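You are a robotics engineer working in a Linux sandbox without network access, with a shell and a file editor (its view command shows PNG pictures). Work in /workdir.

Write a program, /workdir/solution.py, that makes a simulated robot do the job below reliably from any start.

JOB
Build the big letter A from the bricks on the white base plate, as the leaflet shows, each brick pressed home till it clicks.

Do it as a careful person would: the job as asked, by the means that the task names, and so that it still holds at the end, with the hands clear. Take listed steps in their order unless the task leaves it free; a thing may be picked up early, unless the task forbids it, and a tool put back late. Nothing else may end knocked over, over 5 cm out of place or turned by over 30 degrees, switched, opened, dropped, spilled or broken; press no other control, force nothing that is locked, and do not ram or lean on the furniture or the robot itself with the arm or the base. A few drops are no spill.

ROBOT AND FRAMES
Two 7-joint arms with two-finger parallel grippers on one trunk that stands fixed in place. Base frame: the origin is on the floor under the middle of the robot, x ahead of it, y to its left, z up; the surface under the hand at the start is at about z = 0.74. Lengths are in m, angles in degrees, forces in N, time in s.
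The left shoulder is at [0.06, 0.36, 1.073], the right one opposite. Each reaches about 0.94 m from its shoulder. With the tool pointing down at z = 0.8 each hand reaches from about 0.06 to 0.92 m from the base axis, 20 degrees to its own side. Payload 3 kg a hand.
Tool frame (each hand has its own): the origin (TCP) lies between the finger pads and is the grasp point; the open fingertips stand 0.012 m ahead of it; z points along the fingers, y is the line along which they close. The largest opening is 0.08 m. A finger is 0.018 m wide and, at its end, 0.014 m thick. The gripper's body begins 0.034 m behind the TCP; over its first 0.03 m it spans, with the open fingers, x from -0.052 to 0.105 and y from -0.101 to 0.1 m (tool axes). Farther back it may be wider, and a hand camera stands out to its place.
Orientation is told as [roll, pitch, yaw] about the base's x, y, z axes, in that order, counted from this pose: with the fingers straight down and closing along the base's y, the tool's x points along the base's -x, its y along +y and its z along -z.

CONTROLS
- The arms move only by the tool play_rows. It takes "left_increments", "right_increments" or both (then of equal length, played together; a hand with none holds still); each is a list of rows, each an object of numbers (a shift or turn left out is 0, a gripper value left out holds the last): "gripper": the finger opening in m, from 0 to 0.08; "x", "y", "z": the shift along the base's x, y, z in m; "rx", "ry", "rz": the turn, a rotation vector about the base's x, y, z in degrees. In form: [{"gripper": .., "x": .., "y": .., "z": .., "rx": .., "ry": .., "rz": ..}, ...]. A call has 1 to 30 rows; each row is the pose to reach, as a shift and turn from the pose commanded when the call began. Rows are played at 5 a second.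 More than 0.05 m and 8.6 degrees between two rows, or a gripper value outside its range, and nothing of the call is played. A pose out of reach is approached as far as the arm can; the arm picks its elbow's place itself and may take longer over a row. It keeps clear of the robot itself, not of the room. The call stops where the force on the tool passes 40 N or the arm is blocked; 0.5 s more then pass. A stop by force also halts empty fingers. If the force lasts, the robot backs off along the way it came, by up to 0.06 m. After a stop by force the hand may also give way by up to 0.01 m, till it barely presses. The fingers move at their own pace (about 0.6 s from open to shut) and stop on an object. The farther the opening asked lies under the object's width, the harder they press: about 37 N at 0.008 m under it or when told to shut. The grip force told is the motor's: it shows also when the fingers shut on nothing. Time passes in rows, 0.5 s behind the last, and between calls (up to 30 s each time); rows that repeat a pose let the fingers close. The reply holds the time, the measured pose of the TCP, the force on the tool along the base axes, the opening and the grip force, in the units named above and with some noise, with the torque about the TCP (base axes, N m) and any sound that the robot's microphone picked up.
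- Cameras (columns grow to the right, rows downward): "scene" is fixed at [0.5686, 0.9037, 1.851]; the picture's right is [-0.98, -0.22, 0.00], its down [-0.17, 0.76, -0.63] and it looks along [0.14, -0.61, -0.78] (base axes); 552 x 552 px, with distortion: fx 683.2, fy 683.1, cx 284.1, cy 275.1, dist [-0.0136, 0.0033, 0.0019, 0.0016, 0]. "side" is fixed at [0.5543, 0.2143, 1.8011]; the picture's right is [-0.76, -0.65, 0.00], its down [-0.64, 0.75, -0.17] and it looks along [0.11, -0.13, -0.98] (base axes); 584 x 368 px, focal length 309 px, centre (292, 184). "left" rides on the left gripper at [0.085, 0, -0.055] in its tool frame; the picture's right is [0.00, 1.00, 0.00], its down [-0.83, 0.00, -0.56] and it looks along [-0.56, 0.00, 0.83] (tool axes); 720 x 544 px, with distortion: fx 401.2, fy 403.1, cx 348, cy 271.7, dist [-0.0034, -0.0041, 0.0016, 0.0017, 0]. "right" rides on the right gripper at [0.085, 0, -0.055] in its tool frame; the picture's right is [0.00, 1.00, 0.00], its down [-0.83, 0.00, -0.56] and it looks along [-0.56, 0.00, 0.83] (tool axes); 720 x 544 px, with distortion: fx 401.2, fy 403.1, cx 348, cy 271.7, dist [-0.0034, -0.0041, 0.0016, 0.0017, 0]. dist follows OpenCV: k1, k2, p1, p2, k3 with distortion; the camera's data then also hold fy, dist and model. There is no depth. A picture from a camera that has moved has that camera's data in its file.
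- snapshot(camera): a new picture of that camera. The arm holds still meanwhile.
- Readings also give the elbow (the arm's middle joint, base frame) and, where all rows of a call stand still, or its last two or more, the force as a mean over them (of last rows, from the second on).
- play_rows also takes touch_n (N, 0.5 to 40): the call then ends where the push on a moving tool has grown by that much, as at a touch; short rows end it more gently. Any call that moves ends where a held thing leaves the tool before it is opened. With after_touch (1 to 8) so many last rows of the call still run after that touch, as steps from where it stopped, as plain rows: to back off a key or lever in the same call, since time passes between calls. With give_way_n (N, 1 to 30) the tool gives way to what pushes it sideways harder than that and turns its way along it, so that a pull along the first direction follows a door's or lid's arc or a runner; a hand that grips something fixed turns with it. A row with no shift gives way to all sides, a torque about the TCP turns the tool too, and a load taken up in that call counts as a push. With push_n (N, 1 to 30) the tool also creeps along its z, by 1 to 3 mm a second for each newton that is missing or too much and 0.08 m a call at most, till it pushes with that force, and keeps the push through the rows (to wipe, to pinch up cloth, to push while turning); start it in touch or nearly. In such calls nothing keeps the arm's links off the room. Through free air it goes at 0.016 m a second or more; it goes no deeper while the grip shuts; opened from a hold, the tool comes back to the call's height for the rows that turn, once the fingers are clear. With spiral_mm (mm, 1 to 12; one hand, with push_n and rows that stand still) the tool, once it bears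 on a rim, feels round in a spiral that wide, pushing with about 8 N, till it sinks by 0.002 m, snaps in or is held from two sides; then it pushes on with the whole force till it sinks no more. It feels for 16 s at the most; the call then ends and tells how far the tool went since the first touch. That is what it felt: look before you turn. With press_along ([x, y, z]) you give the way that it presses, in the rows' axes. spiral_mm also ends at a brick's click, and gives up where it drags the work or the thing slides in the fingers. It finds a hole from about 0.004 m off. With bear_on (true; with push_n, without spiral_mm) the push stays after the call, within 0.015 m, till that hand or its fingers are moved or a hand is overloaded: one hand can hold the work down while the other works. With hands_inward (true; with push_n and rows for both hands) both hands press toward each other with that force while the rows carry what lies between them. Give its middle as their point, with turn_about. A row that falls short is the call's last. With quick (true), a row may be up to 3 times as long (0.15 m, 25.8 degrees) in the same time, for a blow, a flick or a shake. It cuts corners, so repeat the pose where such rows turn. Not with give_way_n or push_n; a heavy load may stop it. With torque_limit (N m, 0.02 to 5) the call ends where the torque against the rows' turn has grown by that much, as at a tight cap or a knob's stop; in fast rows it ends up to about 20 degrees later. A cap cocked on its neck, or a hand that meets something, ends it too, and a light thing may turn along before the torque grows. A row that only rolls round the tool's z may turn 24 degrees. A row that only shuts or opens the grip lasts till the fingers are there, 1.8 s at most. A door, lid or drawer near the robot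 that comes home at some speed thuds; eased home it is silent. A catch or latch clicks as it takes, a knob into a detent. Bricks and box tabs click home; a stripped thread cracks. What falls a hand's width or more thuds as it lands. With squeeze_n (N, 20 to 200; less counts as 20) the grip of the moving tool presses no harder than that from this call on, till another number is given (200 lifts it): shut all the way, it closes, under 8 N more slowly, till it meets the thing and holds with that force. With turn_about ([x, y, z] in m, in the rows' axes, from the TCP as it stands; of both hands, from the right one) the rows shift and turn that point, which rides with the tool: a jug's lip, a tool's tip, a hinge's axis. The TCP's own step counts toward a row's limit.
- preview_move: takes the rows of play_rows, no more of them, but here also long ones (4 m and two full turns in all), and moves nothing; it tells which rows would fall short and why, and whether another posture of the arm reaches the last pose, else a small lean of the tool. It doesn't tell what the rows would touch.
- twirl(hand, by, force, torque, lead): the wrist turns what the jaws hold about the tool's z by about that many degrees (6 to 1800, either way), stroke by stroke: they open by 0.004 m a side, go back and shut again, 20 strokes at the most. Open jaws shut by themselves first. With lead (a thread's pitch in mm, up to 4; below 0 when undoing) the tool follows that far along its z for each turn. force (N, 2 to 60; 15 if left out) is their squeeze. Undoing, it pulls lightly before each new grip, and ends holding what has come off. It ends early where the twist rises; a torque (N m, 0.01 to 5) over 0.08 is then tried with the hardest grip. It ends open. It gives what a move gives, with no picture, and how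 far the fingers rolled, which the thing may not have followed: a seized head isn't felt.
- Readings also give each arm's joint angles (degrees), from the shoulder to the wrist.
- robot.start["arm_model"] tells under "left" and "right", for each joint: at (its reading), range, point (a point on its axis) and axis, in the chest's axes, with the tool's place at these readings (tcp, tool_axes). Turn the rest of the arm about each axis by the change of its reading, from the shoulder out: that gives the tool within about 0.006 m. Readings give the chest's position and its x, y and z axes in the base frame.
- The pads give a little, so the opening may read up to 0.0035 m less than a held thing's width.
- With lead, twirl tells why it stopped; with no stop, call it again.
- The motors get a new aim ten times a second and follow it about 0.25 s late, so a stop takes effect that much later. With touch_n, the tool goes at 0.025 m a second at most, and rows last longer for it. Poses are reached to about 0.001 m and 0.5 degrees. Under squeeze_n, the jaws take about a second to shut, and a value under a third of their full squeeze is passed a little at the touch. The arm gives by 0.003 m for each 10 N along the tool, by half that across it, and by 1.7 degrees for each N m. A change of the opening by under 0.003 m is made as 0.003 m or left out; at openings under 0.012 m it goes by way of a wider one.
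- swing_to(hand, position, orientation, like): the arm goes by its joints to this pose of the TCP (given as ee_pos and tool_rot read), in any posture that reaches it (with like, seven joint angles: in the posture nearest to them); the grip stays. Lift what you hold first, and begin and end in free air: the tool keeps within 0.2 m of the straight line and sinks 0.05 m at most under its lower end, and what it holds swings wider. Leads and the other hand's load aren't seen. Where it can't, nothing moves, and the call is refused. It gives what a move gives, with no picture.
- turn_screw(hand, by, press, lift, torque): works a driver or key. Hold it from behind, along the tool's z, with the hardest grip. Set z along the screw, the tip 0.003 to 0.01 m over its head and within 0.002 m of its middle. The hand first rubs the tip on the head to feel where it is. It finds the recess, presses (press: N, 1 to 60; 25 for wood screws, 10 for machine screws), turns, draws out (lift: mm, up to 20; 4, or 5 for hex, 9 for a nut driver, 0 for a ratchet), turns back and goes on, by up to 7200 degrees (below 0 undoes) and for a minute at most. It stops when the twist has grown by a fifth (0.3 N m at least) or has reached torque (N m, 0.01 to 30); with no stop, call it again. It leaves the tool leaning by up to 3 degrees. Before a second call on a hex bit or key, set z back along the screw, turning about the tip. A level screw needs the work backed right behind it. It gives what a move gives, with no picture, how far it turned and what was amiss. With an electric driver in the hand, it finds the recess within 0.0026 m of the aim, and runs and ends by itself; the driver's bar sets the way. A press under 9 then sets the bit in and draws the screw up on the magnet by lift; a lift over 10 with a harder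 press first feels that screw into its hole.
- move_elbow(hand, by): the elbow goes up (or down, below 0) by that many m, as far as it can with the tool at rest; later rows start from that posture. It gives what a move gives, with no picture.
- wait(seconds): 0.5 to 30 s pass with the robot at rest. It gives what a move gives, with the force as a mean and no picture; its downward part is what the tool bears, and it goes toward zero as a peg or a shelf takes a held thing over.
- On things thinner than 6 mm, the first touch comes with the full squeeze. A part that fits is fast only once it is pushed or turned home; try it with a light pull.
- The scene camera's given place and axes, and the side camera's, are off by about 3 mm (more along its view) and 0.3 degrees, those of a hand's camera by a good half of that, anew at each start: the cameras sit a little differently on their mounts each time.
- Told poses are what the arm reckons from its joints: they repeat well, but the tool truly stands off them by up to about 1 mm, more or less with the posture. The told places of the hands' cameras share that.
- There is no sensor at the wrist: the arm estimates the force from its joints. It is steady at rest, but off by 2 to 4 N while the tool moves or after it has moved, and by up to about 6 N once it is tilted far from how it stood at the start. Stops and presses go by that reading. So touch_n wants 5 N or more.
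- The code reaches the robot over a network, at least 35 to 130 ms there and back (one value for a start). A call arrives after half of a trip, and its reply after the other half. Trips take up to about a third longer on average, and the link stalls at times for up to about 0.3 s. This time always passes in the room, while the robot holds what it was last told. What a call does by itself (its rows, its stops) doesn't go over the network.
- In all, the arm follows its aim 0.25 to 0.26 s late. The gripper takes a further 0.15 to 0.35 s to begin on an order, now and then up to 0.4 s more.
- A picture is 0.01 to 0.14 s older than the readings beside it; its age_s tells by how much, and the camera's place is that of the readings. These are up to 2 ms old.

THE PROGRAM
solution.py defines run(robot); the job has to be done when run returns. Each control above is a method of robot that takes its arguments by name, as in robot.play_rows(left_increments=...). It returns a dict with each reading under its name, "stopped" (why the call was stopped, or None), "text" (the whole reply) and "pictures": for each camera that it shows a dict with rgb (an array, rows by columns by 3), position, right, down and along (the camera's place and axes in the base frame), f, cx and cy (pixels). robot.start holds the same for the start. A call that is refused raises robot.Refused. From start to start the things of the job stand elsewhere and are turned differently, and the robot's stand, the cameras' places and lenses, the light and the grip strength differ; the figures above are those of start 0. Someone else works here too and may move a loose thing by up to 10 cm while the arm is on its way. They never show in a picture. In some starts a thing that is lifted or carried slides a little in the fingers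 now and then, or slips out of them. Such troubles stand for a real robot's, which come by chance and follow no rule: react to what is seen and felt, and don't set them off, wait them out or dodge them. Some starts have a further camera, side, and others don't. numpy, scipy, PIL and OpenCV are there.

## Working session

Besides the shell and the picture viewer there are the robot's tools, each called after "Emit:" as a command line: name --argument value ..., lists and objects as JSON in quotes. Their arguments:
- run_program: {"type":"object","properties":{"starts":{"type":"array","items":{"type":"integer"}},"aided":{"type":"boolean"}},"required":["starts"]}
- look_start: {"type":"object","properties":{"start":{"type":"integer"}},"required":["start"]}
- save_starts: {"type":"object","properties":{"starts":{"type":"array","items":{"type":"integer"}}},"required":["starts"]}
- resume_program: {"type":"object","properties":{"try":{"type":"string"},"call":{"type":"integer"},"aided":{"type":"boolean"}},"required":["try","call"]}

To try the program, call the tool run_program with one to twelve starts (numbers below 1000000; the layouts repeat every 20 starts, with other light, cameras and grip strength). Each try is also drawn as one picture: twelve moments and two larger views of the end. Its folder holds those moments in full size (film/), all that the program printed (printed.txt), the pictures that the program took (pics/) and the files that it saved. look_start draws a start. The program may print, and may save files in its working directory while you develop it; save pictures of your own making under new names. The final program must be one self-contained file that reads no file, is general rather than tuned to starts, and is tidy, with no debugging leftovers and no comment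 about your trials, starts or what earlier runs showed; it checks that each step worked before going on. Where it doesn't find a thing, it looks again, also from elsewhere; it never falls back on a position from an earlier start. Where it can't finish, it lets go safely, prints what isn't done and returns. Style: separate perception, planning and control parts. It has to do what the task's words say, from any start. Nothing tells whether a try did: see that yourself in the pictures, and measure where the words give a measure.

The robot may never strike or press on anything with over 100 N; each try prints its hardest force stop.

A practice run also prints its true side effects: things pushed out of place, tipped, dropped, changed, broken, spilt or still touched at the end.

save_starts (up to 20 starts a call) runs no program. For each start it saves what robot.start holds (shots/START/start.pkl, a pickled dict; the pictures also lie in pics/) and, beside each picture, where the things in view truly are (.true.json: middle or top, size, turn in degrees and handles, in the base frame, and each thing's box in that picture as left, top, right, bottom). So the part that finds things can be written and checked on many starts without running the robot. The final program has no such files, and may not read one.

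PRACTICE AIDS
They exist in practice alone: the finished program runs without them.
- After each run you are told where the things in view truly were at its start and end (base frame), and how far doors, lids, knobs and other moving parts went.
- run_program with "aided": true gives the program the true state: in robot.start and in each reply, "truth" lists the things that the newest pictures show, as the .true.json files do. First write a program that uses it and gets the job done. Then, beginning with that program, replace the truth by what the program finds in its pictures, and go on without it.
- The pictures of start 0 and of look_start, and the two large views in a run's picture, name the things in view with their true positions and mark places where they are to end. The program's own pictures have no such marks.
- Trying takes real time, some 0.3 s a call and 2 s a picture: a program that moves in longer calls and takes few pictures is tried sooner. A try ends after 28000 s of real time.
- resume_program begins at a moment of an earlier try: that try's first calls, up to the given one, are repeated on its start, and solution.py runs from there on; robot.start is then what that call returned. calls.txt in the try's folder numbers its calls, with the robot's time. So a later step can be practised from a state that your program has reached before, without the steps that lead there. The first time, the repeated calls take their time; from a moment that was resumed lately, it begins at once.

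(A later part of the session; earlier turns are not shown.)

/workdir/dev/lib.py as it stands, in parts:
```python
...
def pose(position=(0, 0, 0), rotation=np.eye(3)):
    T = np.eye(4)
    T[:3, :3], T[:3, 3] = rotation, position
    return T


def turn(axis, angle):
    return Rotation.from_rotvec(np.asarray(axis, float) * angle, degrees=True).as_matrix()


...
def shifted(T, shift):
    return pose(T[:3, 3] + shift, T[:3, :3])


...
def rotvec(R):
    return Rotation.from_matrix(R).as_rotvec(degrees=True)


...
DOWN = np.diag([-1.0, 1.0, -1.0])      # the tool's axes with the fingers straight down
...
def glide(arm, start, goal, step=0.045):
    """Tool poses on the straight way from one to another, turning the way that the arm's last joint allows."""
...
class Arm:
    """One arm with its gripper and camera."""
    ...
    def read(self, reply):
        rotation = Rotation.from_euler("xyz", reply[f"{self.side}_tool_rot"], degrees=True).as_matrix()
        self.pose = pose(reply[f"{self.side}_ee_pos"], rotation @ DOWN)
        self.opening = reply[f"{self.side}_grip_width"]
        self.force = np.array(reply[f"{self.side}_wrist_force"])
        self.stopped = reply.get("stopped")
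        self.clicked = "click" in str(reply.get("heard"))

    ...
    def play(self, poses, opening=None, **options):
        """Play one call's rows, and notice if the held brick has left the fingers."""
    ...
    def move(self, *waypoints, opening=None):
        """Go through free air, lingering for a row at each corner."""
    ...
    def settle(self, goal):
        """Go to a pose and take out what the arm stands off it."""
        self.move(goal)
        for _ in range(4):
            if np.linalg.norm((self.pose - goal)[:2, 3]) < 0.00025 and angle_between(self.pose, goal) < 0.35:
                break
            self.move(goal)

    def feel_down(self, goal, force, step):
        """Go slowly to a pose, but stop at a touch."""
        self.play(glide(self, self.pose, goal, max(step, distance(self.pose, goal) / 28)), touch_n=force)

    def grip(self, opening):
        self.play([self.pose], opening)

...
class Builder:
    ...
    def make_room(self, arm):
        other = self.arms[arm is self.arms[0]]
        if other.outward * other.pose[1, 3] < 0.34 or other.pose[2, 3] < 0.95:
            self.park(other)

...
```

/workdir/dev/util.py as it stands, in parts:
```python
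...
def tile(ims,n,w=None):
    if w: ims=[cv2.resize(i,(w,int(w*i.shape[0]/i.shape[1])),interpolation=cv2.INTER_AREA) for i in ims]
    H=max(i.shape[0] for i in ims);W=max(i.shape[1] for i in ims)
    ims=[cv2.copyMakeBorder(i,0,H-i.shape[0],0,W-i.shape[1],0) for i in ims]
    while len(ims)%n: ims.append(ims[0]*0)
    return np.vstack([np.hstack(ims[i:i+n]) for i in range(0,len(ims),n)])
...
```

View /workdir/runs/010_start10/film.png

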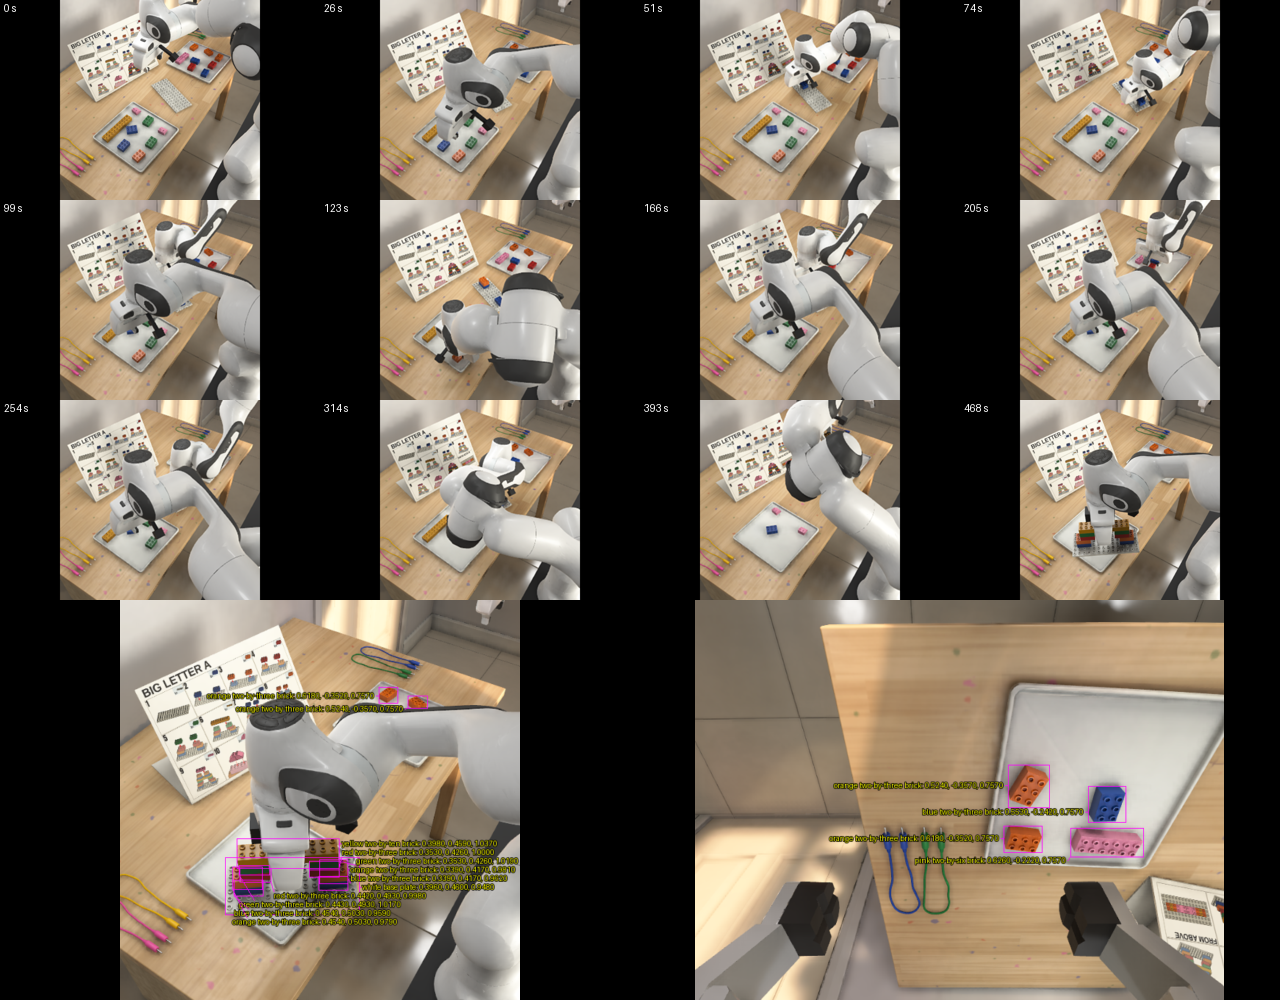

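```bash
cd /workdir; awk '{printf "%s:%s ", $1, substr($4,1,4)}' runs/010_start10/calls.txt | cut -d' ' -f 225-310
```

```text
225:play 226:play 227:play 228:play 229:play 230:play 231:play 232:snap 233:play 234:prev 235:play 236:snap 237:prev 238:play 239:snap 240:prev 241:play 242:play 243:play 244:prev 245:play 246:snap 247:play 248:snap 249:play 250:play 251:play 252:play 253:play 254:play 255:play 256:play 257:snap 258:prev 259:play 260:snap 261:prev 262:play 263:snap 264:prev 265:play 266:play 267:play 268:prev 269:play 270:snap 271:play 272:snap 273:play 274:play 275:play 276:play 277:play 278:play 279:snap 280:prev 281:play 282:snap 283:prev 284:play 285:snap 286:prev 287:play 288:play 289:play 290:prev 291:play 292:snap 293:play 294:snap 295:play 296:play 297:play 298:play 299:play 300:play 301:play 302:play 303:play 304:snap 305:play 306:snap 307:play 308:snap 309:play 310:snap
```

```bash
cd /workdir; cat > solution.py <<'E'
def run(robot):
    s=robot.start; z0=s['left_ee_pos']; print(s['text'][:300])
    import numpy as np
    for i in range(16):
        r=robot.play_rows(left_increments=[{'z':-0.0015}]*3)
        print(i,np.round((np.array(r['left_ee_pos'])-z0)*1000,1),r['left_wrist_force'],r['left_torque'],r['left_grip_width'],r.get('heard'),r['stopped'])
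        if r['stopped'] or r.get('heard'): break
    robot.snapshot(camera='left')
E
```

```text
(no output)
```

Emit:
resume_program --try "010_start10" --call 300

```text
start 10: the program ran to its end; ended at 357 s after 15 calls; force stops 2, the hardest at 51 N; side effects: big a is still touched; picture: runs/011_start10/film.png
truly, at the start (base frame, m): white base plate middle [0.536, 0.05, 0.745], turned 156.0 degrees; blue two-by-three brick middle [0.553, -0.242, 0.757], turned 1.0 degrees; blue two-by-three brick middle [0.46, -0.179, 0.757], turned -86.0 degrees; orange two-by-three brick middle [0.524, -0.357, 0.757], turned -23.0 degrees; orange two-by-three brick middle [0.461, 0.429, 0.757], turned -98.0 degrees; red two-by-three brick middle [0.455, -0.261, 0.757], turned -94.0 degrees; red two-by-three brick middle [0.544, -0.184, 0.757], turned -87.0 degrees; green two-by-three brick middle [0.531, 0.259, 0.757], turned -89.0 degrees; green two-by-three brick middle [0.454, 0.348, 0.757], turned -90.0 degrees; yellow two-by-ten brick middle [0.624, 0.366, 0.757], turned -95.0 degrees; blue two-by-three brick middle [0.565, 0.338, 0.757], turned -136.0 degrees; blue two-by-three brick middle [0.545, 0.423, 0.757], turned -92.0 degrees; orange two-by-three brick middle [0.618, -0.352, 0.757], turned -99.0 degrees; orange two-by-three brick middle [0.451, -0.343, 0.757], turned -92.0 degrees; pink two-by-six brick middle [0.626, -0.222, 0.757], turned -96.0 degrees; pink two-by-two sloped brick middle [0.448, 0.266, 0.757], turned -89.0 degrees
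truly, at the end (base frame, m): white base plate middle [0.537, 0.049, 0.745], turned 157.0 degrees; blue two-by-three brick middle [0.553, -0.242, 0.757], turned 1.0 degrees; blue two-by-three brick middle [0.47, 0.078, 0.758], turned -23.0 degrees; orange two-by-three brick middle [0.524, -0.357, 0.757], turned -23.0 degrees; orange two-by-three brick middle [0.471, 0.078, 0.777], turned -24.0 degrees; red two-by-three brick middle [0.588, 0.027, 0.797], turned -23.0 degrees; red two-by-three brick middle [0.485, 0.072, 0.796], turned -23.0 degrees; green two-by-three brick middle [0.485, 0.071, 0.816], turned -23.0 degrees; green two-by-three brick middle [0.588, 0.027, 0.816], turned -23.0 degrees; yellow two-by-ten brick middle [0.537, 0.049, 0.835], turned -23.0 degrees; blue two-by-three brick middle [0.565, 0.338, 0.757], turned -136.0 degrees; blue two-by-three brick middle [0.603, 0.021, 0.758], turned -23.0 degrees; orange two-by-three brick middle [0.618, -0.352, 0.757], turned -99.0 degrees; orange two-by-three brick middle [0.603, 0.021, 0.777], turned -23.0 degrees; pink two-by-six brick middle [0.626, -0.222, 0.757], turned -96.0 degrees; pink two-by-two sloped brick middle [0.448, 0.266, 0.757], turned -89.0 degrees
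t: 339.6
left_ee_pos: [0.5368, 0.0485, 0.844]
left_tool_rot: [-0.2, -0.2, -24.2]
left_wrist_force: [1.3, -0.1, -0.3]
left_torque: [0.11, 0.36, 0.05]
left_grip_width: 0.0309
left_grasp_force: 31.4
left_joint angles: [145.1, -65.5, -105.3, 117.4, -73.7, 65.9, 51.5]
left_elbow: [0.349, 0.465, 1.1839]
r
0 [-0.1 -0.3  0. ] [1.2, 0.0, 3.4] [0.23, 0.54, -0.11] 0.0309 None None
1 [ 0.  -0.2 -0.1] [0.1, 2.0, 8.8] [0.21, 0.49, -0.19] 0.0309 None None
2 [ 0.  -0.3 -0.2] [-0.4, 0.9, 7.9] [0.02, 0.01, 0.2] 0.0309 None None
3 [ 0.  -0.4 -0.3] [-0.7, 2.5, 14.7] [0.24, 0.58, -0.05] 0.0309 None None
4 [ 0.  -0.3 -0.4] [0.3, 0.2, 14.4] [0.05, 0.01, 0.21] 0.0309 None None
5 [ 0.  -0.3 -0.5] [0.4, 1.2, 18.6] [0.21, 0.59, -0.03] 0.0309 None None
6 [ 0.1 -0.3 -0.7] [-1.4, 2.5, 22.4] [0.09, -0.02, 0.07] 0.0309 None None
7 [ 0.1 -0.3 -0.8] [-0.8, 3.1, 25.7] [0.23, 0.6, -0.02] 0.0309 None None
8 [ 0.1 -0.3 -0.9] [-2.2, 4.6, 30.2] [0.23, 0.41, -0.08] 0.031 None None
9 [ 0.1 -0.4 -1.6] [-1.9, 4.8, 30.9] [0.11, 0.29, 0.06] 0.031 None None
10 [-0.1 -0.6 -3.3] [-1.8, 5.1, 30.5] [0.08, 0.27, 0.07] 0.031 None None
11 [ 0.3 -0.5 -4.5] [-0.8, 6.4, 31.4] [0.11, 0.25, 0.06] 0.031 None None
12 [ 0.4 -0.5 -4.5] [-1.4, 7.3, 34.5] [0.1, 0.19, 0.11] 0.031 None None
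13 [ 0.2 -0.7 -7.1] [1.6, 1.0, 1.2] [0.0, 0.41, 0.07] 0.0312 click stopped in row 3 (left hand): the force on the tool passed its limit at 51 N (the readings are from after the stop); the commanded pose is now the measured one
```

```bash
cd /workdir; cat > solution.py <<'E'
def run(robot):
    s=robot.start; z0=s['left_ee_pos']
    import numpy as np
    robot.snapshot(camera='left')
    for i in range(24):
        r=robot.play_rows(left_increments=[{'z':-0.004 if i<3 else -0.0007}]*3)
        print(i,np.round((np.array(r['left_ee_pos'])-z0)*1000,1),r['left_wrist_force'],r['left_grip_width'],r['left_grasp_force'],r.get('heard'),r['stopped'])
        if i%3==2: robot.snapshot(camera='left')
        if r['stopped'] or r.get('heard'): break
    robot.snapshot(camera='left')
E
```

```text
(no output)
```

Emit:
resume_program --try "010_start10" --call 300

```text
start 10: the program ran to its end; ended at 354 s after 16 calls; force stops 0; side effects: big a is still touched; picture: runs/012_start10/film.png
truly, at the start (base frame, m): white base plate middle [0.536, 0.05, 0.745], turned 156.0 degrees; blue two-by-three brick middle [0.553, -0.242, 0.757], turned 1.0 degrees; blue two-by-three brick middle [0.46, -0.179, 0.757], turned -86.0 degrees; orange two-by-three brick middle [0.524, -0.357, 0.757], turned -23.0 degrees; orange two-by-three brick middle [0.461, 0.429, 0.757], turned -98.0 degrees; red two-by-three brick middle [0.455, -0.261, 0.757], turned -94.0 degrees; red two-by-three brick middle [0.544, -0.184, 0.757], turned -87.0 degrees; green two-by-three brick middle [0.531, 0.259, 0.757], turned -89.0 degrees; green two-by-three brick middle [0.454, 0.348, 0.757], turned -90.0 degrees; yellow two-by-ten brick middle [0.624, 0.366, 0.757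], turned -95.0 degrees; blue two-by-three brick middle [0.565, 0.338, 0.757], turned -136.0 degrees; blue two-by-three brick middle [0.545, 0.423, 0.757], turned -92.0 degrees; orange two-by-three brick middle [0.618, -0.352, 0.757], turned -99.0 degrees; orange two-by-three brick middle [0.451, -0.343, 0.757], turned -92.0 degrees; pink two-by-six brick middle [0.626, -0.222, 0.757], turned -96.0 degrees; pink two-by-two sloped brick middle [0.448, 0.266, 0.757], turned -89.0 degrees
truly, at the end (base frame, m): white base plate middle [0.537, 0.049, 0.745], turned 156.0 degrees; blue two-by-three brick middle [0.553, -0.242, 0.757], turned 1.0 degrees; orange two-by-three brick middle [0.524, -0.357, 0.757], turned -23.0 degrees; orange two-by-three brick middle [0.471, 0.078, 0.777], turned -24.0 degrees; red two-by-three brick middle [0.486, 0.072, 0.796], turned -24.0 degrees; green two-by-three brick middle [0.486, 0.071, 0.816], turned -24.0 degrees; yellow two-by-ten brick middle [0.537, 0.049, 0.835], turned -24.0 degrees; blue two-by-three brick middle [0.565, 0.338, 0.757], turned -136.0 degrees; orange two-by-three brick middle [0.618, -0.352, 0.757], turned -99.0 degrees; pink two-by-six brick middle [0.626, -0.222, 0.757], turned -96.0 degrees; pink two-by-two sloped brick middle [0.448, 0.266, 0.757], turned -89.0 degrees; pink two-by-two sloped brick middle [0.614, 0.236, 0.757], turned -101.0 degrees; left brick tray middle [0.538, 0.341, 0.747], turned -95.0 degrees; big letter leaflet middle [0.86, 0.066, 0.873], turned -104.0 degrees; right brick tray middle [0.539, -0.265, 0.747], turned -93.0 degrees; green plug middle [0.627, -0.477, 0.746], turned -90.0 degrees
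0 [ 0.  -0.4  0. ] [-0.3, 1.3, 8.7] 0.0309 31.8 None None
1 [ 0.  -0.4 -0.3] [-0.3, 2.1, 17.8] 0.0309 32.3 None None
2 [ 0.  -0.5 -0.5] [-1.3, 3.3, 24.8] 0.0309 31.8 None None
3 [ 0.  -0.5 -0.5] [-1.9, 4.3, 27.6] 0.0309 31.3 None None
4 [ 0.  -0.7 -1. ] [-2.3, 4.9, 29.9] 0.0309 31.8 None None
5 [ 0.  -0.7 -1. ] [-2.2, 4.8, 29.8] 0.0309 31.7 None None
6 [ 0.  -0.7 -1. ] [-2.7, 5.3, 32.3] 0.0309 31.8 None None
7 [ 0.  -0.7 -1.1] [-3.2, 6.0, 34.6] 0.0309 31.7 None None
8 [ 0.  -0.7 -1.2] [-3.3, 6.0, 34.6] 0.0309 31.7 None None
9 [ 0.1 -0.8 -1.3] [-3.5, 6.5, 36.6] 0.0309 31.4 None None
10 [ 0.  -0.4 -3.7] [-2.7, 5.3, 32.2] 0.031 32.0 click None
```

```bash
cd /workdir
cp dev/lib.py solution.py; cat >> solution.py <<'E'

def run(robot):
    arm=Arm.__new__(Arm); arm.robot=robot; arm.side='left'; arm.held=None; arm.shoulder=np.array([.06,.36,1.073]); arm.middle_roll=45; arm.read(robot.start)
    T0=arm.pose
    arm.play([shifted(T0,-0.005*Z)]*3); print(arm.force); arm.play([shifted(arm.pose,0.005*Z)]*2); print(arm.force, (arm.pose-T0)[:3,3])
    arm.grip(0.045); robot.snapshot(camera='left')
    arm.move(shifted(T0,0.03*Z)); arm.grip(0); robot.snapshot(camera='left')
    for x in (0.056,-0.056):
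        T=T0@pose((x,0,0))
        arm.move(shifted(T,0.028*Z)); arm.feel_down(shifted(T,0.012*Z),6,0.001); z0=arm.pose; print('touch',np.round(1000*(arm.pose-T)[:3,3],1))
        for i in range(12):
            r=robot.play_rows(left_increments=[{'z':-0.004 if i<2 else -0.0014}]*3); arm.read(r)
            print(i,np.round(1000*(arm.pose-z0)[:3,3],1),arm.force,r.get('heard'),r['stopped'])
            if r['stopped'] or r.get('heard') or arm.force[2]>36: break
        arm.move(shifted(T,0.045*Z)); robot.snapshot(camera='left')
    robot.snapshot(camera='scene')
E
```

```text
(no output)
```

Emit:
resume_program --try "010_start10" --call 300

```text
start 10: the program ran to its end; ended at 381 s after 36 calls; force stops 0; side effects: none; picture: runs/013_start10/film.png
truly, at the start (base frame, m): white base plate middle [0.536, 0.05, 0.745], turned 156.0 degrees; blue two-by-three brick middle [0.553, -0.242, 0.757], turned 1.0 degrees; blue two-by-three brick middle [0.46, -0.179, 0.757], turned -86.0 degrees; orange two-by-three brick middle [0.524, -0.357, 0.757], turned -23.0 degrees; orange two-by-three brick middle [0.461, 0.429, 0.757], turned -98.0 degrees; red two-by-three brick middle [0.455, -0.261, 0.757], turned -94.0 degrees; red two-by-three brick middle [0.544, -0.184, 0.757], turned -87.0 degrees; green two-by-three brick middle [0.531, 0.259, 0.757], turned -89.0 degrees; green two-by-three brick middle [0.454, 0.348, 0.757], turned -90.0 degrees; yellow two-by-ten brick middle [0.624, 0.366, 0.757], turned -95.0 degrees; blue two-by-three brick middle [0.565, 0.338, 0.757], turned -136.0 degrees; blue two-by-three brick middle [0.545, 0.423, 0.757], turned -92.0 degrees; orange two-by-three brick middle [0.618, -0.352, 0.757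], turned -99.0 degrees; orange two-by-three brick middle [0.451, -0.343, 0.757], turned -92.0 degrees; pink two-by-six brick middle [0.626, -0.222, 0.757], turned -96.0 degrees; pink two-by-two sloped brick middle [0.448, 0.266, 0.757], turned -89.0 degrees
truly, at the end (base frame, m): white base plate middle [0.536, 0.05, 0.745], turned 157.0 degrees; blue two-by-three brick middle [0.553, -0.242, 0.757], turned 1.0 degrees; orange two-by-three brick middle [0.524, -0.357, 0.757], turned -23.0 degrees; yellow two-by-ten brick middle [0.536, 0.049, 0.835], turned -24.0 degrees; blue two-by-three brick middle [0.565, 0.338, 0.757], turned -136.0 degrees; orange two-by-three brick middle [0.618, -0.352, 0.757], turned -99.0 degrees; pink two-by-six brick middle [0.626, -0.222, 0.757], turned -96.0 degrees; pink two-by-two sloped brick middle [0.448, 0.266, 0.757], turned -89.0 degrees; pink two-by-two sloped brick middle [0.614, 0.236, 0.757], turned -101.0 degrees; big letter leaflet middle [0.86, 0.066, 0.873], turned -104.0 degrees; right brick tray middle [0.539, -0.265, 0.747], turned -93.0 degrees; left brick tray middle [0.538, 0.341, 0.747], turned -95.0 degrees; green plug middle [0.627, -0.477, 0.746], turned -90.0 degrees; green plug middle [0.627, -0.503, 0.746], turned -90.0 degrees; blue plug middle [0.627, -0.537, 0.746], turned -90.0 degrees; blue plug middle [0.627, -0.563, 0.746], turned -90.0 degrees
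[-0.7  2.3 11.5]
[ 0.7 -0.5  0.2] [-5.e-04  4.e-04 -1.e-04]
touch [-0.  -0.3 18.2]
0 [ 0.   0.  -0.1] [ 0.1  3.3 10.5] None None
1 [ 0.   0.1 -0.4] [-1.9  5.8 19.7] None None
2 [-0.5  0.  -2.6] [-2.1  5.3 18.7] None None
3 [-0.4 -0.1 -2.6] [-2.1  6.3 20.9] None None
4 [-0.4 -0.2 -2.6] [-2.8  7.4 25.9] None None
5 [-0.3 -0.3 -2.6] [-3.2  8.2 28.4] None None
6 [-0.3 -0.3 -2.6] [-1.6  6.2 30. ] None None
7 [-0.3 -0.3 -2.7] [-2.3  7.5 35.4] None None
8 [-0.3 -0.3 -2.7] [-2.8  8.2 38. ] None None
touch [-0.2 -0.  18.3]
0 [ 0.1 -0.3 -0.3] [0.7 0.5 7.9] None None
1 [ 0.4 -0.3 -0.9] [-1.1  2.9 15.1] None None
2 [ 0.4 -0.3 -1. ] [ 0.3  1.4 16.5] None None
3 [ 0.7 -0.7 -3.1] [ 0.9  1.6 16.3] None None
4 [ 0.7 -0.8 -3.3] [ 0.5  2.2 18.3] None None
5 [ 0.7 -0.8 -3.5] [-0.3  2.8 20.9] None None
6 [ 0.7 -0.8 -3.5] [-0.7  3.3 23. ] None None
7 [ 0.7 -0.8 -3.5] [-1.5  4.3 27.4] None None
8 [ 0.7 -0.8 -3.5] [-2.1  4.8 29.4] None None
9 [ 0.7 -0.8 -3.5] [-3.1  5.9 34. ] None None
10 [ 0.7 -0.9 -3.5] [-3.4  6.4 36.1] None None
```

```bash
cd /workdir; cp dev/lib.py solution.py; cat >> solution.py <<'E'

def run(robot):
    arm=Arm.__new__(Arm); arm.robot=robot; arm.side='left'; arm.held=None; arm.shoulder=np.array([.06,.36,1.073]); arm.middle_roll=45; arm.read(robot.start)
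    T0=arm.pose@pose((0.056,0,0)); T0[2,3]=0.844
    for x in (0.056,0,-0.056):
        T=T0@pose((x,0,0))
        arm.move(shifted(T,0.028*Z)); arm.feel_down(shifted(T,0.010*Z),6,0.001); z0=arm.pose; print('touch',np.round(1000*(arm.pose-T)[:3,3],1),arm.clicked)
        for i in range(5):
            r=robot.play_rows(left_increments=[{'z':-0.003}]*3); arm.read(r)
            print(i,np.round(1000*(arm.pose-z0)[:3,3],1),arm.force,r.get('heard'),r['stopped'])
            if r['stopped'] or r.get('heard') or arm.force[2]>36: break
        arm.move(shifted(T,0.045*Z))
E
tail -3 runs/013_start10/calls.txt; ls runs/013_start10/pics
```

```text
334 381.1 s play_rows
335 381.2 s snapshot
336 381.4 s snapshot
344_left.json
344_left.png
347_left.json
347_left.png
361_left.json
361_left.png
377_left.json
377_left.png
378_scene.json
378_scene.png
```

Emit:
resume_program --try "013_start10" --call 334

```text
start 10: the program ran to its end; ended at 415 s after 22 calls; force stops 0; side effects: none; picture: runs/014_start10/film.png
truly, at the start (base frame, m): white base plate middle [0.536, 0.05, 0.745], turned 156.0 degrees; blue two-by-three brick middle [0.553, -0.242, 0.757], turned 1.0 degrees; blue two-by-three brick middle [0.46, -0.179, 0.757], turned -86.0 degrees; orange two-by-three brick middle [0.524, -0.357, 0.757], turned -23.0 degrees; orange two-by-three brick middle [0.461, 0.429, 0.757], turned -98.0 degrees; red two-by-three brick middle [0.455, -0.261, 0.757], turned -94.0 degrees; red two-by-three brick middle [0.544, -0.184, 0.757], turned -87.0 degrees; green two-by-three brick middle [0.531, 0.259, 0.757], turned -89.0 degrees; green two-by-three brick middle [0.454, 0.348, 0.757], turned -90.0 degrees; yellow two-by-ten brick middle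 [0.624, 0.366, 0.757], turned -95.0 degrees; blue two-by-three brick middle [0.565, 0.338, 0.757], turned -136.0 degrees; blue two-by-three brick middle [0.545, 0.423, 0.757], turned -92.0 degrees; orange two-by-three brick middle [0.618, -0.352, 0.757], turned -99.0 degrees; orange two-by-three brick middle [0.451, -0.343, 0.757], turned -92.0 degrees; pink two-by-six brick middle [0.626, -0.222, 0.757], turned -96.0 degrees; pink two-by-two sloped brick middle [0.448, 0.266, 0.757], turned -89.0 degrees
truly, at the end (base frame, m): white base plate middle [0.537, 0.049, 0.745], turned 157.0 degrees; blue two-by-three brick middle [0.553, -0.242, 0.757], turned 1.0 degrees; orange two-by-three brick middle [0.524, -0.357, 0.757], turned -23.0 degrees; orange two-by-three brick middle [0.471, 0.078, 0.777], turned -24.0 degrees; red two-by-three brick middle [0.485, 0.071, 0.796], turned -24.0 degrees; green two-by-three brick middle [0.486, 0.071, 0.816], turned -23.0 degrees; yellow two-by-ten brick middle [0.537, 0.049, 0.835], turned -23.0 degrees; blue two-by-three brick middle [0.565, 0.338, 0.757], turned -136.0 degrees; orange two-by-three brick middle [0.618, -0.352, 0.757], turned -99.0 degrees; pink two-by-six brick middle [0.626, -0.222, 0.757], turned -96.0 degrees; pink two-by-two sloped brick middle [0.448, 0.266, 0.757], turned -89.0 degrees; pink two-by-two sloped brick middle [0.614, 0.236, 0.757], turned -101.0 degrees; big letter leaflet middle [0.86, 0.066, 0.873], turned -104.0 degrees; right brick tray middle [0.539, -0.265, 0.747], turned -93.0 degrees; left brick tray middle [0.538, 0.341, 0.747], turned -95.0 degrees; green plug middle [0.627, -0.477, 0.746], turned -90.0 degrees
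touch [ 0.1 -0.6 15.1] False
0 [0. 0. 0.] [0.2 2.2 8.5] None None
1 [ 0.   0.  -0.1] [-1.   4.  16.2] None None
2 [-0.1 -0.1 -0.6] [-2.6  5.7 22.3] click None
touch [-0.5 -0.6 14.9] False
0 [ 0.   0.  -0.1] [0.5 1.5 8.1] None None
1 [ 0.  -0.1 -0.1] [-0.7  3.2 15.3] None None
2 [ 0.  -0.2 -0.2] [-2.1  5.1 22.3] None None
3 [ 0.1 -0.2 -0.2] [-3.4  6.8 29.4] None None
4 [ 0.1 -0.3 -0.2] [-4.8  8.7 36.6] None None
touch [ 0.1  0.2 15.1] False
0 [ 0.   0.  -0.1] [0.4 0.7 6. ] None None
1 [ 0.1 -0.1 -0.1] [-0.8  2.4 12.4] None None
2 [ 0.2 -0.3 -0.1] [-2.3  4.  19. ] None None
3 [ 0.4 -0.5 -0.1] [-3.5  5.7 25.5] None None
4 [ 0.9 -0.7 -0.3] [-4.3  6.8 32.2] None None
```

```bash
cd /workdir/dev; python -c "
from util import *
ims=[cv2.imread('/workdir/runs/013_start10/pics/%s.png'%n) for n in ('344_left','361_left','377_left')]
s=cv2.imread('/workdir/runs/013_start10/pics/378_scene.png')[150:330,220:400]
cv2.imwrite('a.png',tile(ims+[cv2.resize(s,(544,544),interpolation=cv2.INTER_CUBIC)],2))"
```

```text
(no output)
```

View /workdir/dev/a.png

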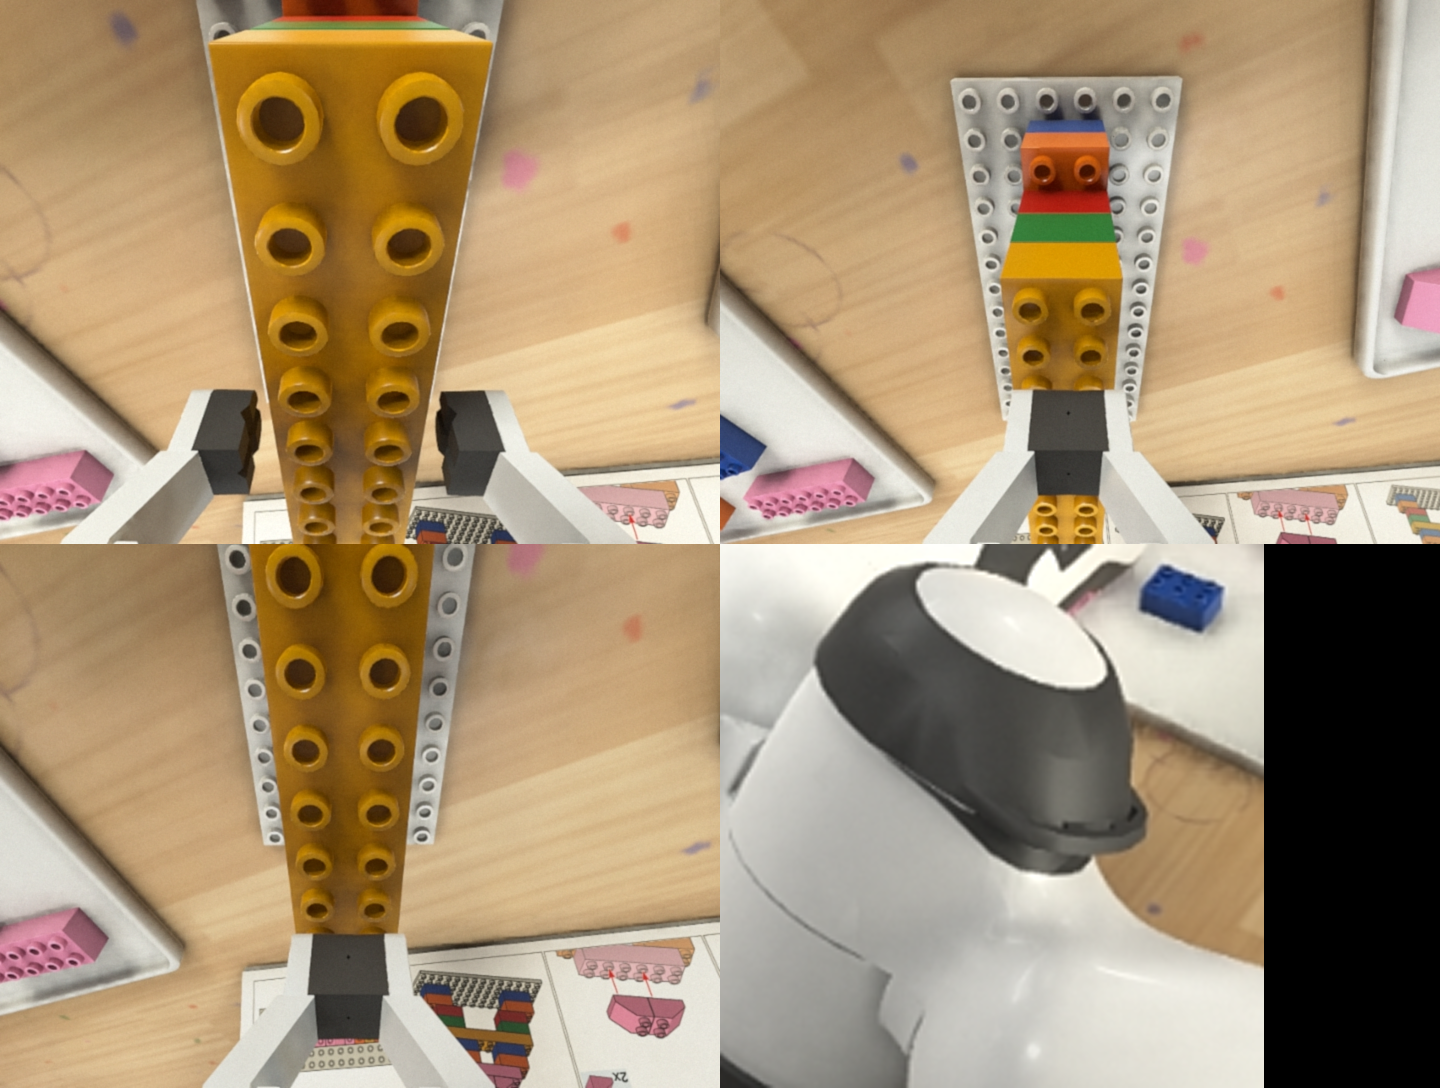

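```bash
cd /workdir
cp dev/lib.py solution.py; cat >> solution.py <<'E'

def run(robot):
    b=Builder(robot); rng=np.random.default_rng(0); res={}
    def err(arm,T): return np.r_[(arm.pose-T)[:3,3]*1000,rotvec(arm.pose[:3,:3]@T[:3,:3].T)]
    for arm in b.arms:
        b.make_room(arm)
        for k in range(6):
            T=pose((rng.uniform(.45,.68),rng.uniform(-.05,.1)*arm.outward,rng.uniform(.82,.9)),turn(Z,rng.uniform(-50,70))@DOWN)
            for name in 'ABC':
                arm.move(shifted(T,np.r_[0.002,-0.002,0.04])); n=0
                if name=='A':
                    arm.move(shifted(T,.028*Z),shifted(T,.008*Z)); arm.settle(shifted(T,.006*Z))
                elif name=='B':
                    arm.move(shifted(T,.028*Z),shifted(T,.014*Z))
                    for h in (.011,.0085,.007,.0055): arm.move(shifted(T,h*Z))
                else:
                    arm.move(shifted(T,.028*Z),shifted(T,.014*Z))
                    for h in (.011,.0085,.007,.0055):
                        G=shifted(T,h*Z); arm.play([G,G,G])
                e0=err(arm,T); arm.feel_down(shifted(T,.004*Z),6,.001); e1=err(arm,T); arm.feel_down(shifted(T,.0025*Z),6,.001); e2=err(arm,T)
                res.setdefault(name,[]).append((e0,e1,e2))
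    np.set_printoptions(precision=2,suppress=True,linewidth=200)
    for n,r in res.items():
        r=np.array(r); print(n,'lateral',np.linalg.norm(r[:,:,:2],axis=-1).mean(0),np.linalg.norm(r[:,:,:2],axis=-1).max(0),'z',r[:,:,2].mean(0),r[:,:,2].std(0),'rot',np.abs(r[:,1,3:]).mean(0),np.abs(r[:,1,3:]).max(0))
        print(r[:,1,:2].T)
E
```

```text
(no output)
```

Emit:
run_program --starts '[10]'

```text
start 10: the program ran to its end; ended at 313 s after 292 calls; force stops 0; side effects: none; picture: runs/015_start10/film.png
truly, at the start (base frame, m): white base plate middle [0.536, 0.05, 0.745], turned 156.0 degrees; blue two-by-three brick middle [0.553, -0.242, 0.757], turned 1.0 degrees; blue two-by-three brick middle [0.46, -0.179, 0.757], turned -86.0 degrees; orange two-by-three brick middle [0.524, -0.357, 0.757], turned -23.0 degrees; orange two-by-three brick middle [0.461, 0.429, 0.757], turned -98.0 degrees; red two-by-three brick middle [0.455, -0.261, 0.757], turned -94.0 degrees; red two-by-three brick middle [0.544, -0.184, 0.757], turned -87.0 degrees; green two-by-three brick middle [0.531, 0.259, 0.757], turned -89.0 degrees; green two-by-three brick middle [0.454, 0.348, 0.757], turned -90.0 degrees; yellow two-by-ten brick middle [0.624, 0.366, 0.757], turned -95.0 degrees; blue two-by-three brick middle [0.565, 0.338, 0.757], turned -136.0 degrees; blue two-by-three brick middle [0.545, 0.423, 0.757], turned -92.0 degrees; orange two-by-three brick middle [0.618, -0.352, 0.757], turned -99.0 degrees; orange two-by-three brick middle [0.451, -0.343, 0.757], turned -92.0 degrees; pink two-by-six brick middle [0.626, -0.222, 0.757], turned -96.0 degrees; pink two-by-two sloped brick middle [0.448, 0.266, 0.757], turned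 -89.0 degrees
truly, at the end (base frame, m): white base plate middle [0.536, 0.05, 0.745], turned 156.0 degrees; blue two-by-three brick middle [0.553, -0.242, 0.757], turned 1.0 degrees; blue two-by-three brick middle [0.46, -0.179, 0.757], turned -86.0 degrees; orange two-by-three brick middle [0.524, -0.357, 0.757], turned -23.0 degrees; orange two-by-three brick middle [0.461, 0.429, 0.757], turned -98.0 degrees; red two-by-three brick middle [0.455, -0.261, 0.757], turned -94.0 degrees; red two-by-three brick middle [0.544, -0.184, 0.757], turned -87.0 degrees; green two-by-three brick middle [0.531, 0.259, 0.757], turned -89.0 degrees; green two-by-three brick middle [0.454, 0.348, 0.757], turned -90.0 degrees; yellow two-by-ten brick middle [0.624, 0.366, 0.757], turned -95.0 degrees; blue two-by-three brick middle [0.565, 0.338, 0.757], turned -136.0 degrees; blue two-by-three brick middle [0.545, 0.423, 0.757], turned -92.0 degrees; orange two-by-three brick middle [0.618, -0.352, 0.757], turned -99.0 degrees; orange two-by-three brick middle [0.451, -0.343, 0.757], turned -92.0 degrees; pink two-by-six brick middle [0.626, -0.222, 0.757], turned -96.0 degrees; pink two-by-two sloped brick middle [0.448, 0.266, 0.757], turned -89.0 degrees
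A lateral [0.43 0.7  0.51] [0.96 1.12 0.95] z [5.98 4.13 2.47] [0.54 0.5  0.41] rot [0.12 0.18 0.21] [0.26 0.43 0.37]
[[ 0.5   0.05 -0.93  0.8  -0.03  0.69 -0.24 -0.07  1.03  0.46 -0.15  1.03]
 [ 0.53 -0.31 -0.16 -0.74 -0.12  0.46  0.95  0.07  0.32 -0.58  0.38  0.44]]
B lateral [0.49 0.44 0.46] [0.82 0.84 0.88] z [5.59 3.97 2.38] [0.4  0.47 0.46] rot [0.15 0.16 0.16] [0.39 0.42 0.32]
[[ 0.1   0.25 -0.43  0.5   0.17  0.09 -0.34 -0.17 -0.17 -0.14 -0.35  0.23]
 [ 0.03  0.39 -0.56  0.36 -0.82 -0.24  0.55  0.07  0.12 -0.28 -0.32 -0.36]]
C lateral [0.42 0.56 0.45] [0.94 0.98 0.84] z [5.43 4.18 2.56] [0.28 0.34 0.23] rot [0.2  0.15 0.17] [0.39 0.32 0.38]
[[ 0.4   0.15 -0.13 -0.5  -0.83 -0.91 -0.14 -0.77  0.13  0.06 -0.25 -0.07]
 [-0.47 -0.21 -0.56 -0.34 -0.42 -0.34  0.15 -0.33  0.42  0.42 -0.22  0.44]]
```

```bash
cd /workdir; cp dev/lib.py solution.py; cat >> solution.py <<'E'

def run(robot):
    b=Builder(robot); rng=np.random.default_rng(0)
    arm=b.arms[0]; b.make_room(arm); cmd=arm.pose
    def go(poses):
        nonlocal cmd
        m=arm.pose; arm.pose=cmd; arm.play(poses); cmd=poses[-1]
        return (arm.pose-cmd)[:3,3]*1000
    for k in range(5):
        T=pose((rng.uniform(.45,.68),rng.uniform(-.05,.1)*arm.outward,rng.uniform(.82,.9)),turn(Z,rng.uniform(-50,70))@DOWN)
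        go(glide(arm,cmd,shifted(T,.04*Z))); E=[go([shifted(T,.012*Z)]*2)]
        for i in range(5): E.append(go([cmd]))
        for i in range(8): E.append(go([shifted(cmd,-.001*Z)]))
        print(np.array2string(np.array(E).T,precision=1,suppress_small=True,max_line_width=200,sign=' '))
E
```

```text
(no output)
```

Emit:
run_program --starts '[10]'

```text
start 10: the program ran to its end; ended at 74 s after 76 calls; force stops 0; side effects: none; picture: runs/016_start10/film.png
truly, at the start (base frame, m): white base plate middle [0.536, 0.05, 0.745], turned 156.0 degrees; blue two-by-three brick middle [0.553, -0.242, 0.757], turned 1.0 degrees; blue two-by-three brick middle [0.46, -0.179, 0.757], turned -86.0 degrees; orange two-by-three brick middle [0.524, -0.357, 0.757], turned -23.0 degrees; orange two-by-three brick middle [0.461, 0.429, 0.757], turned -98.0 degrees; red two-by-three brick middle [0.455, -0.261, 0.757], turned -94.0 degrees; red two-by-three brick middle [0.544, -0.184, 0.757], turned -87.0 degrees; green two-by-three brick middle [0.531, 0.259, 0.757], turned -89.0 degrees; green two-by-three brick middle [0.454, 0.348, 0.757], turned -90.0 degrees; yellow two-by-ten brick middle [0.624, 0.366, 0.757], turned -95.0 degrees; blue two-by-three brick middle [0.565, 0.338, 0.757], turned -136.0 degrees; blue two-by-three brick middle [0.545, 0.423, 0.757], turned -92.0 degrees; orange two-by-three brick middle [0.618, -0.352, 0.757], turned -99.0 degrees; orange two-by-three brick middle [0.451, -0.343, 0.757], turned -92.0 degrees; pink two-by-six brick middle [0.626, -0.222, 0.757], turned -96.0 degrees; pink two-by-two sloped brick middle [0.448, 0.266, 0.757], turned -89.0 degrees
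truly, at the end (base frame, m): white base plate middle [0.536, 0.05, 0.745], turned 156.0 degrees; blue two-by-three brick middle [0.553, -0.242, 0.757], turned 1.0 degrees; blue two-by-three brick middle [0.46, -0.179, 0.757], turned -86.0 degrees; orange two-by-three brick middle [0.524, -0.357, 0.757], turned -23.0 degrees; orange two-by-three brick middle [0.461, 0.429, 0.757], turned -98.0 degrees; red two-by-three brick middle [0.455, -0.261, 0.757], turned -94.0 degrees; red two-by-three brick middle [0.544, -0.184, 0.757], turned -87.0 degrees; green two-by-three brick middle [0.531, 0.259, 0.757], turned -89.0 degrees; green two-by-three brick middle [0.454, 0.348, 0.757], turned -90.0 degrees; yellow two-by-ten brick middle [0.624, 0.366, 0.757], turned -95.0 degrees; blue two-by-three brick middle [0.565, 0.338, 0.757], turned -136.0 degrees; blue two-by-three brick middle [0.545, 0.423, 0.757], turned -92.0 degrees; orange two-by-three brick middle [0.618, -0.352, 0.757], turned -99.0 degrees; orange two-by-three brick middle [0.451, -0.343, 0.757], turned -92.0 degrees; pink two-by-six brick middle [0.626, -0.222, 0.757], turned -96.0 degrees; pink two-by-two sloped brick middle [0.448, 0.266, 0.757], turned -89.0 degrees
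[[-0.  -0.  -0.  -0.  -0.  -0.   0.3  0.1  0.1  0.1  0.1  0.2  0.2  0.1]
 [-0.4 -0.3 -0.3 -0.3 -0.3 -0.3 -0.3 -0.4 -0.1 -0.3 -0.3 -0.3 -0.6 -0.4]
 [-0.1 -0.1  0.  -0.1 -0.1 -0.1 -0.2 -0.2 -0.2 -0.1  0.  -0.2 -0.4 -0.3]]
[[-0.1  0.1  0.1  0.1  0.1  0.1  0.1  0.   0.1  0.1  0.1  0.1 -0.1 -0.1]
 [ 0.2  0.1  0.1  0.1  0.1  0.1 -0.1 -0.1 -0.  -0.  -0.3 -0.2 -0.2  0.1]
 [-0.   0.2  0.2  0.2  0.2  0.2  0.1  0.3  0.1  0.1  0.1 -0.  -0.  -0.1]]
[[-0.1 -0.  -0.  -0.  -0.  -0.   0.2  0.2  0.2 -0.   0.1  0.1  0.2  0.1]
 [-0.1 -0.1 -0.1 -0.1 -0.1 -0.1 -0.1 -0.1 -0.1 -0.1 -0.2 -0.2 -0.2 -0.2]
 [-0.6 -0.4 -0.4 -0.4 -0.4 -0.4 -0.5 -0.5  0.6  0.2  0.2  0.   0.1  0.1]]
[[ 0.2  0.3  0.3  0.3  0.3  0.3  0.1  0.1 -0.   0.1  0.2  0.2  0.3  0.3]
 [ 0.1  0.2  0.1  0.2  0.1  0.1  0.1 -0.   0.2  0.3  0.2  0.2  0.3  0.3]
 [-0.2  0.  -0.1 -0.1 -0.1 -0.1 -0.1 -0.1 -0.4 -0.5 -0.6  0.6  0.2  0.3]]
[[ 0.4  0.3  0.3  0.3  0.3  0.3 -0.   0.2  0.3  0.1 -0.   0.1  0.3  0.2]
 [ 0.3  0.3  0.3  0.3  0.3  0.3  0.3  0.3  0.4  0.2  0.3 -0.   0.3  0.1]
 [ 0.2  0.1  0.2  0.1  0.1  0.2  0.1  0.5  0.2  0.2  0.2  0.   0.1  0.1]]
```

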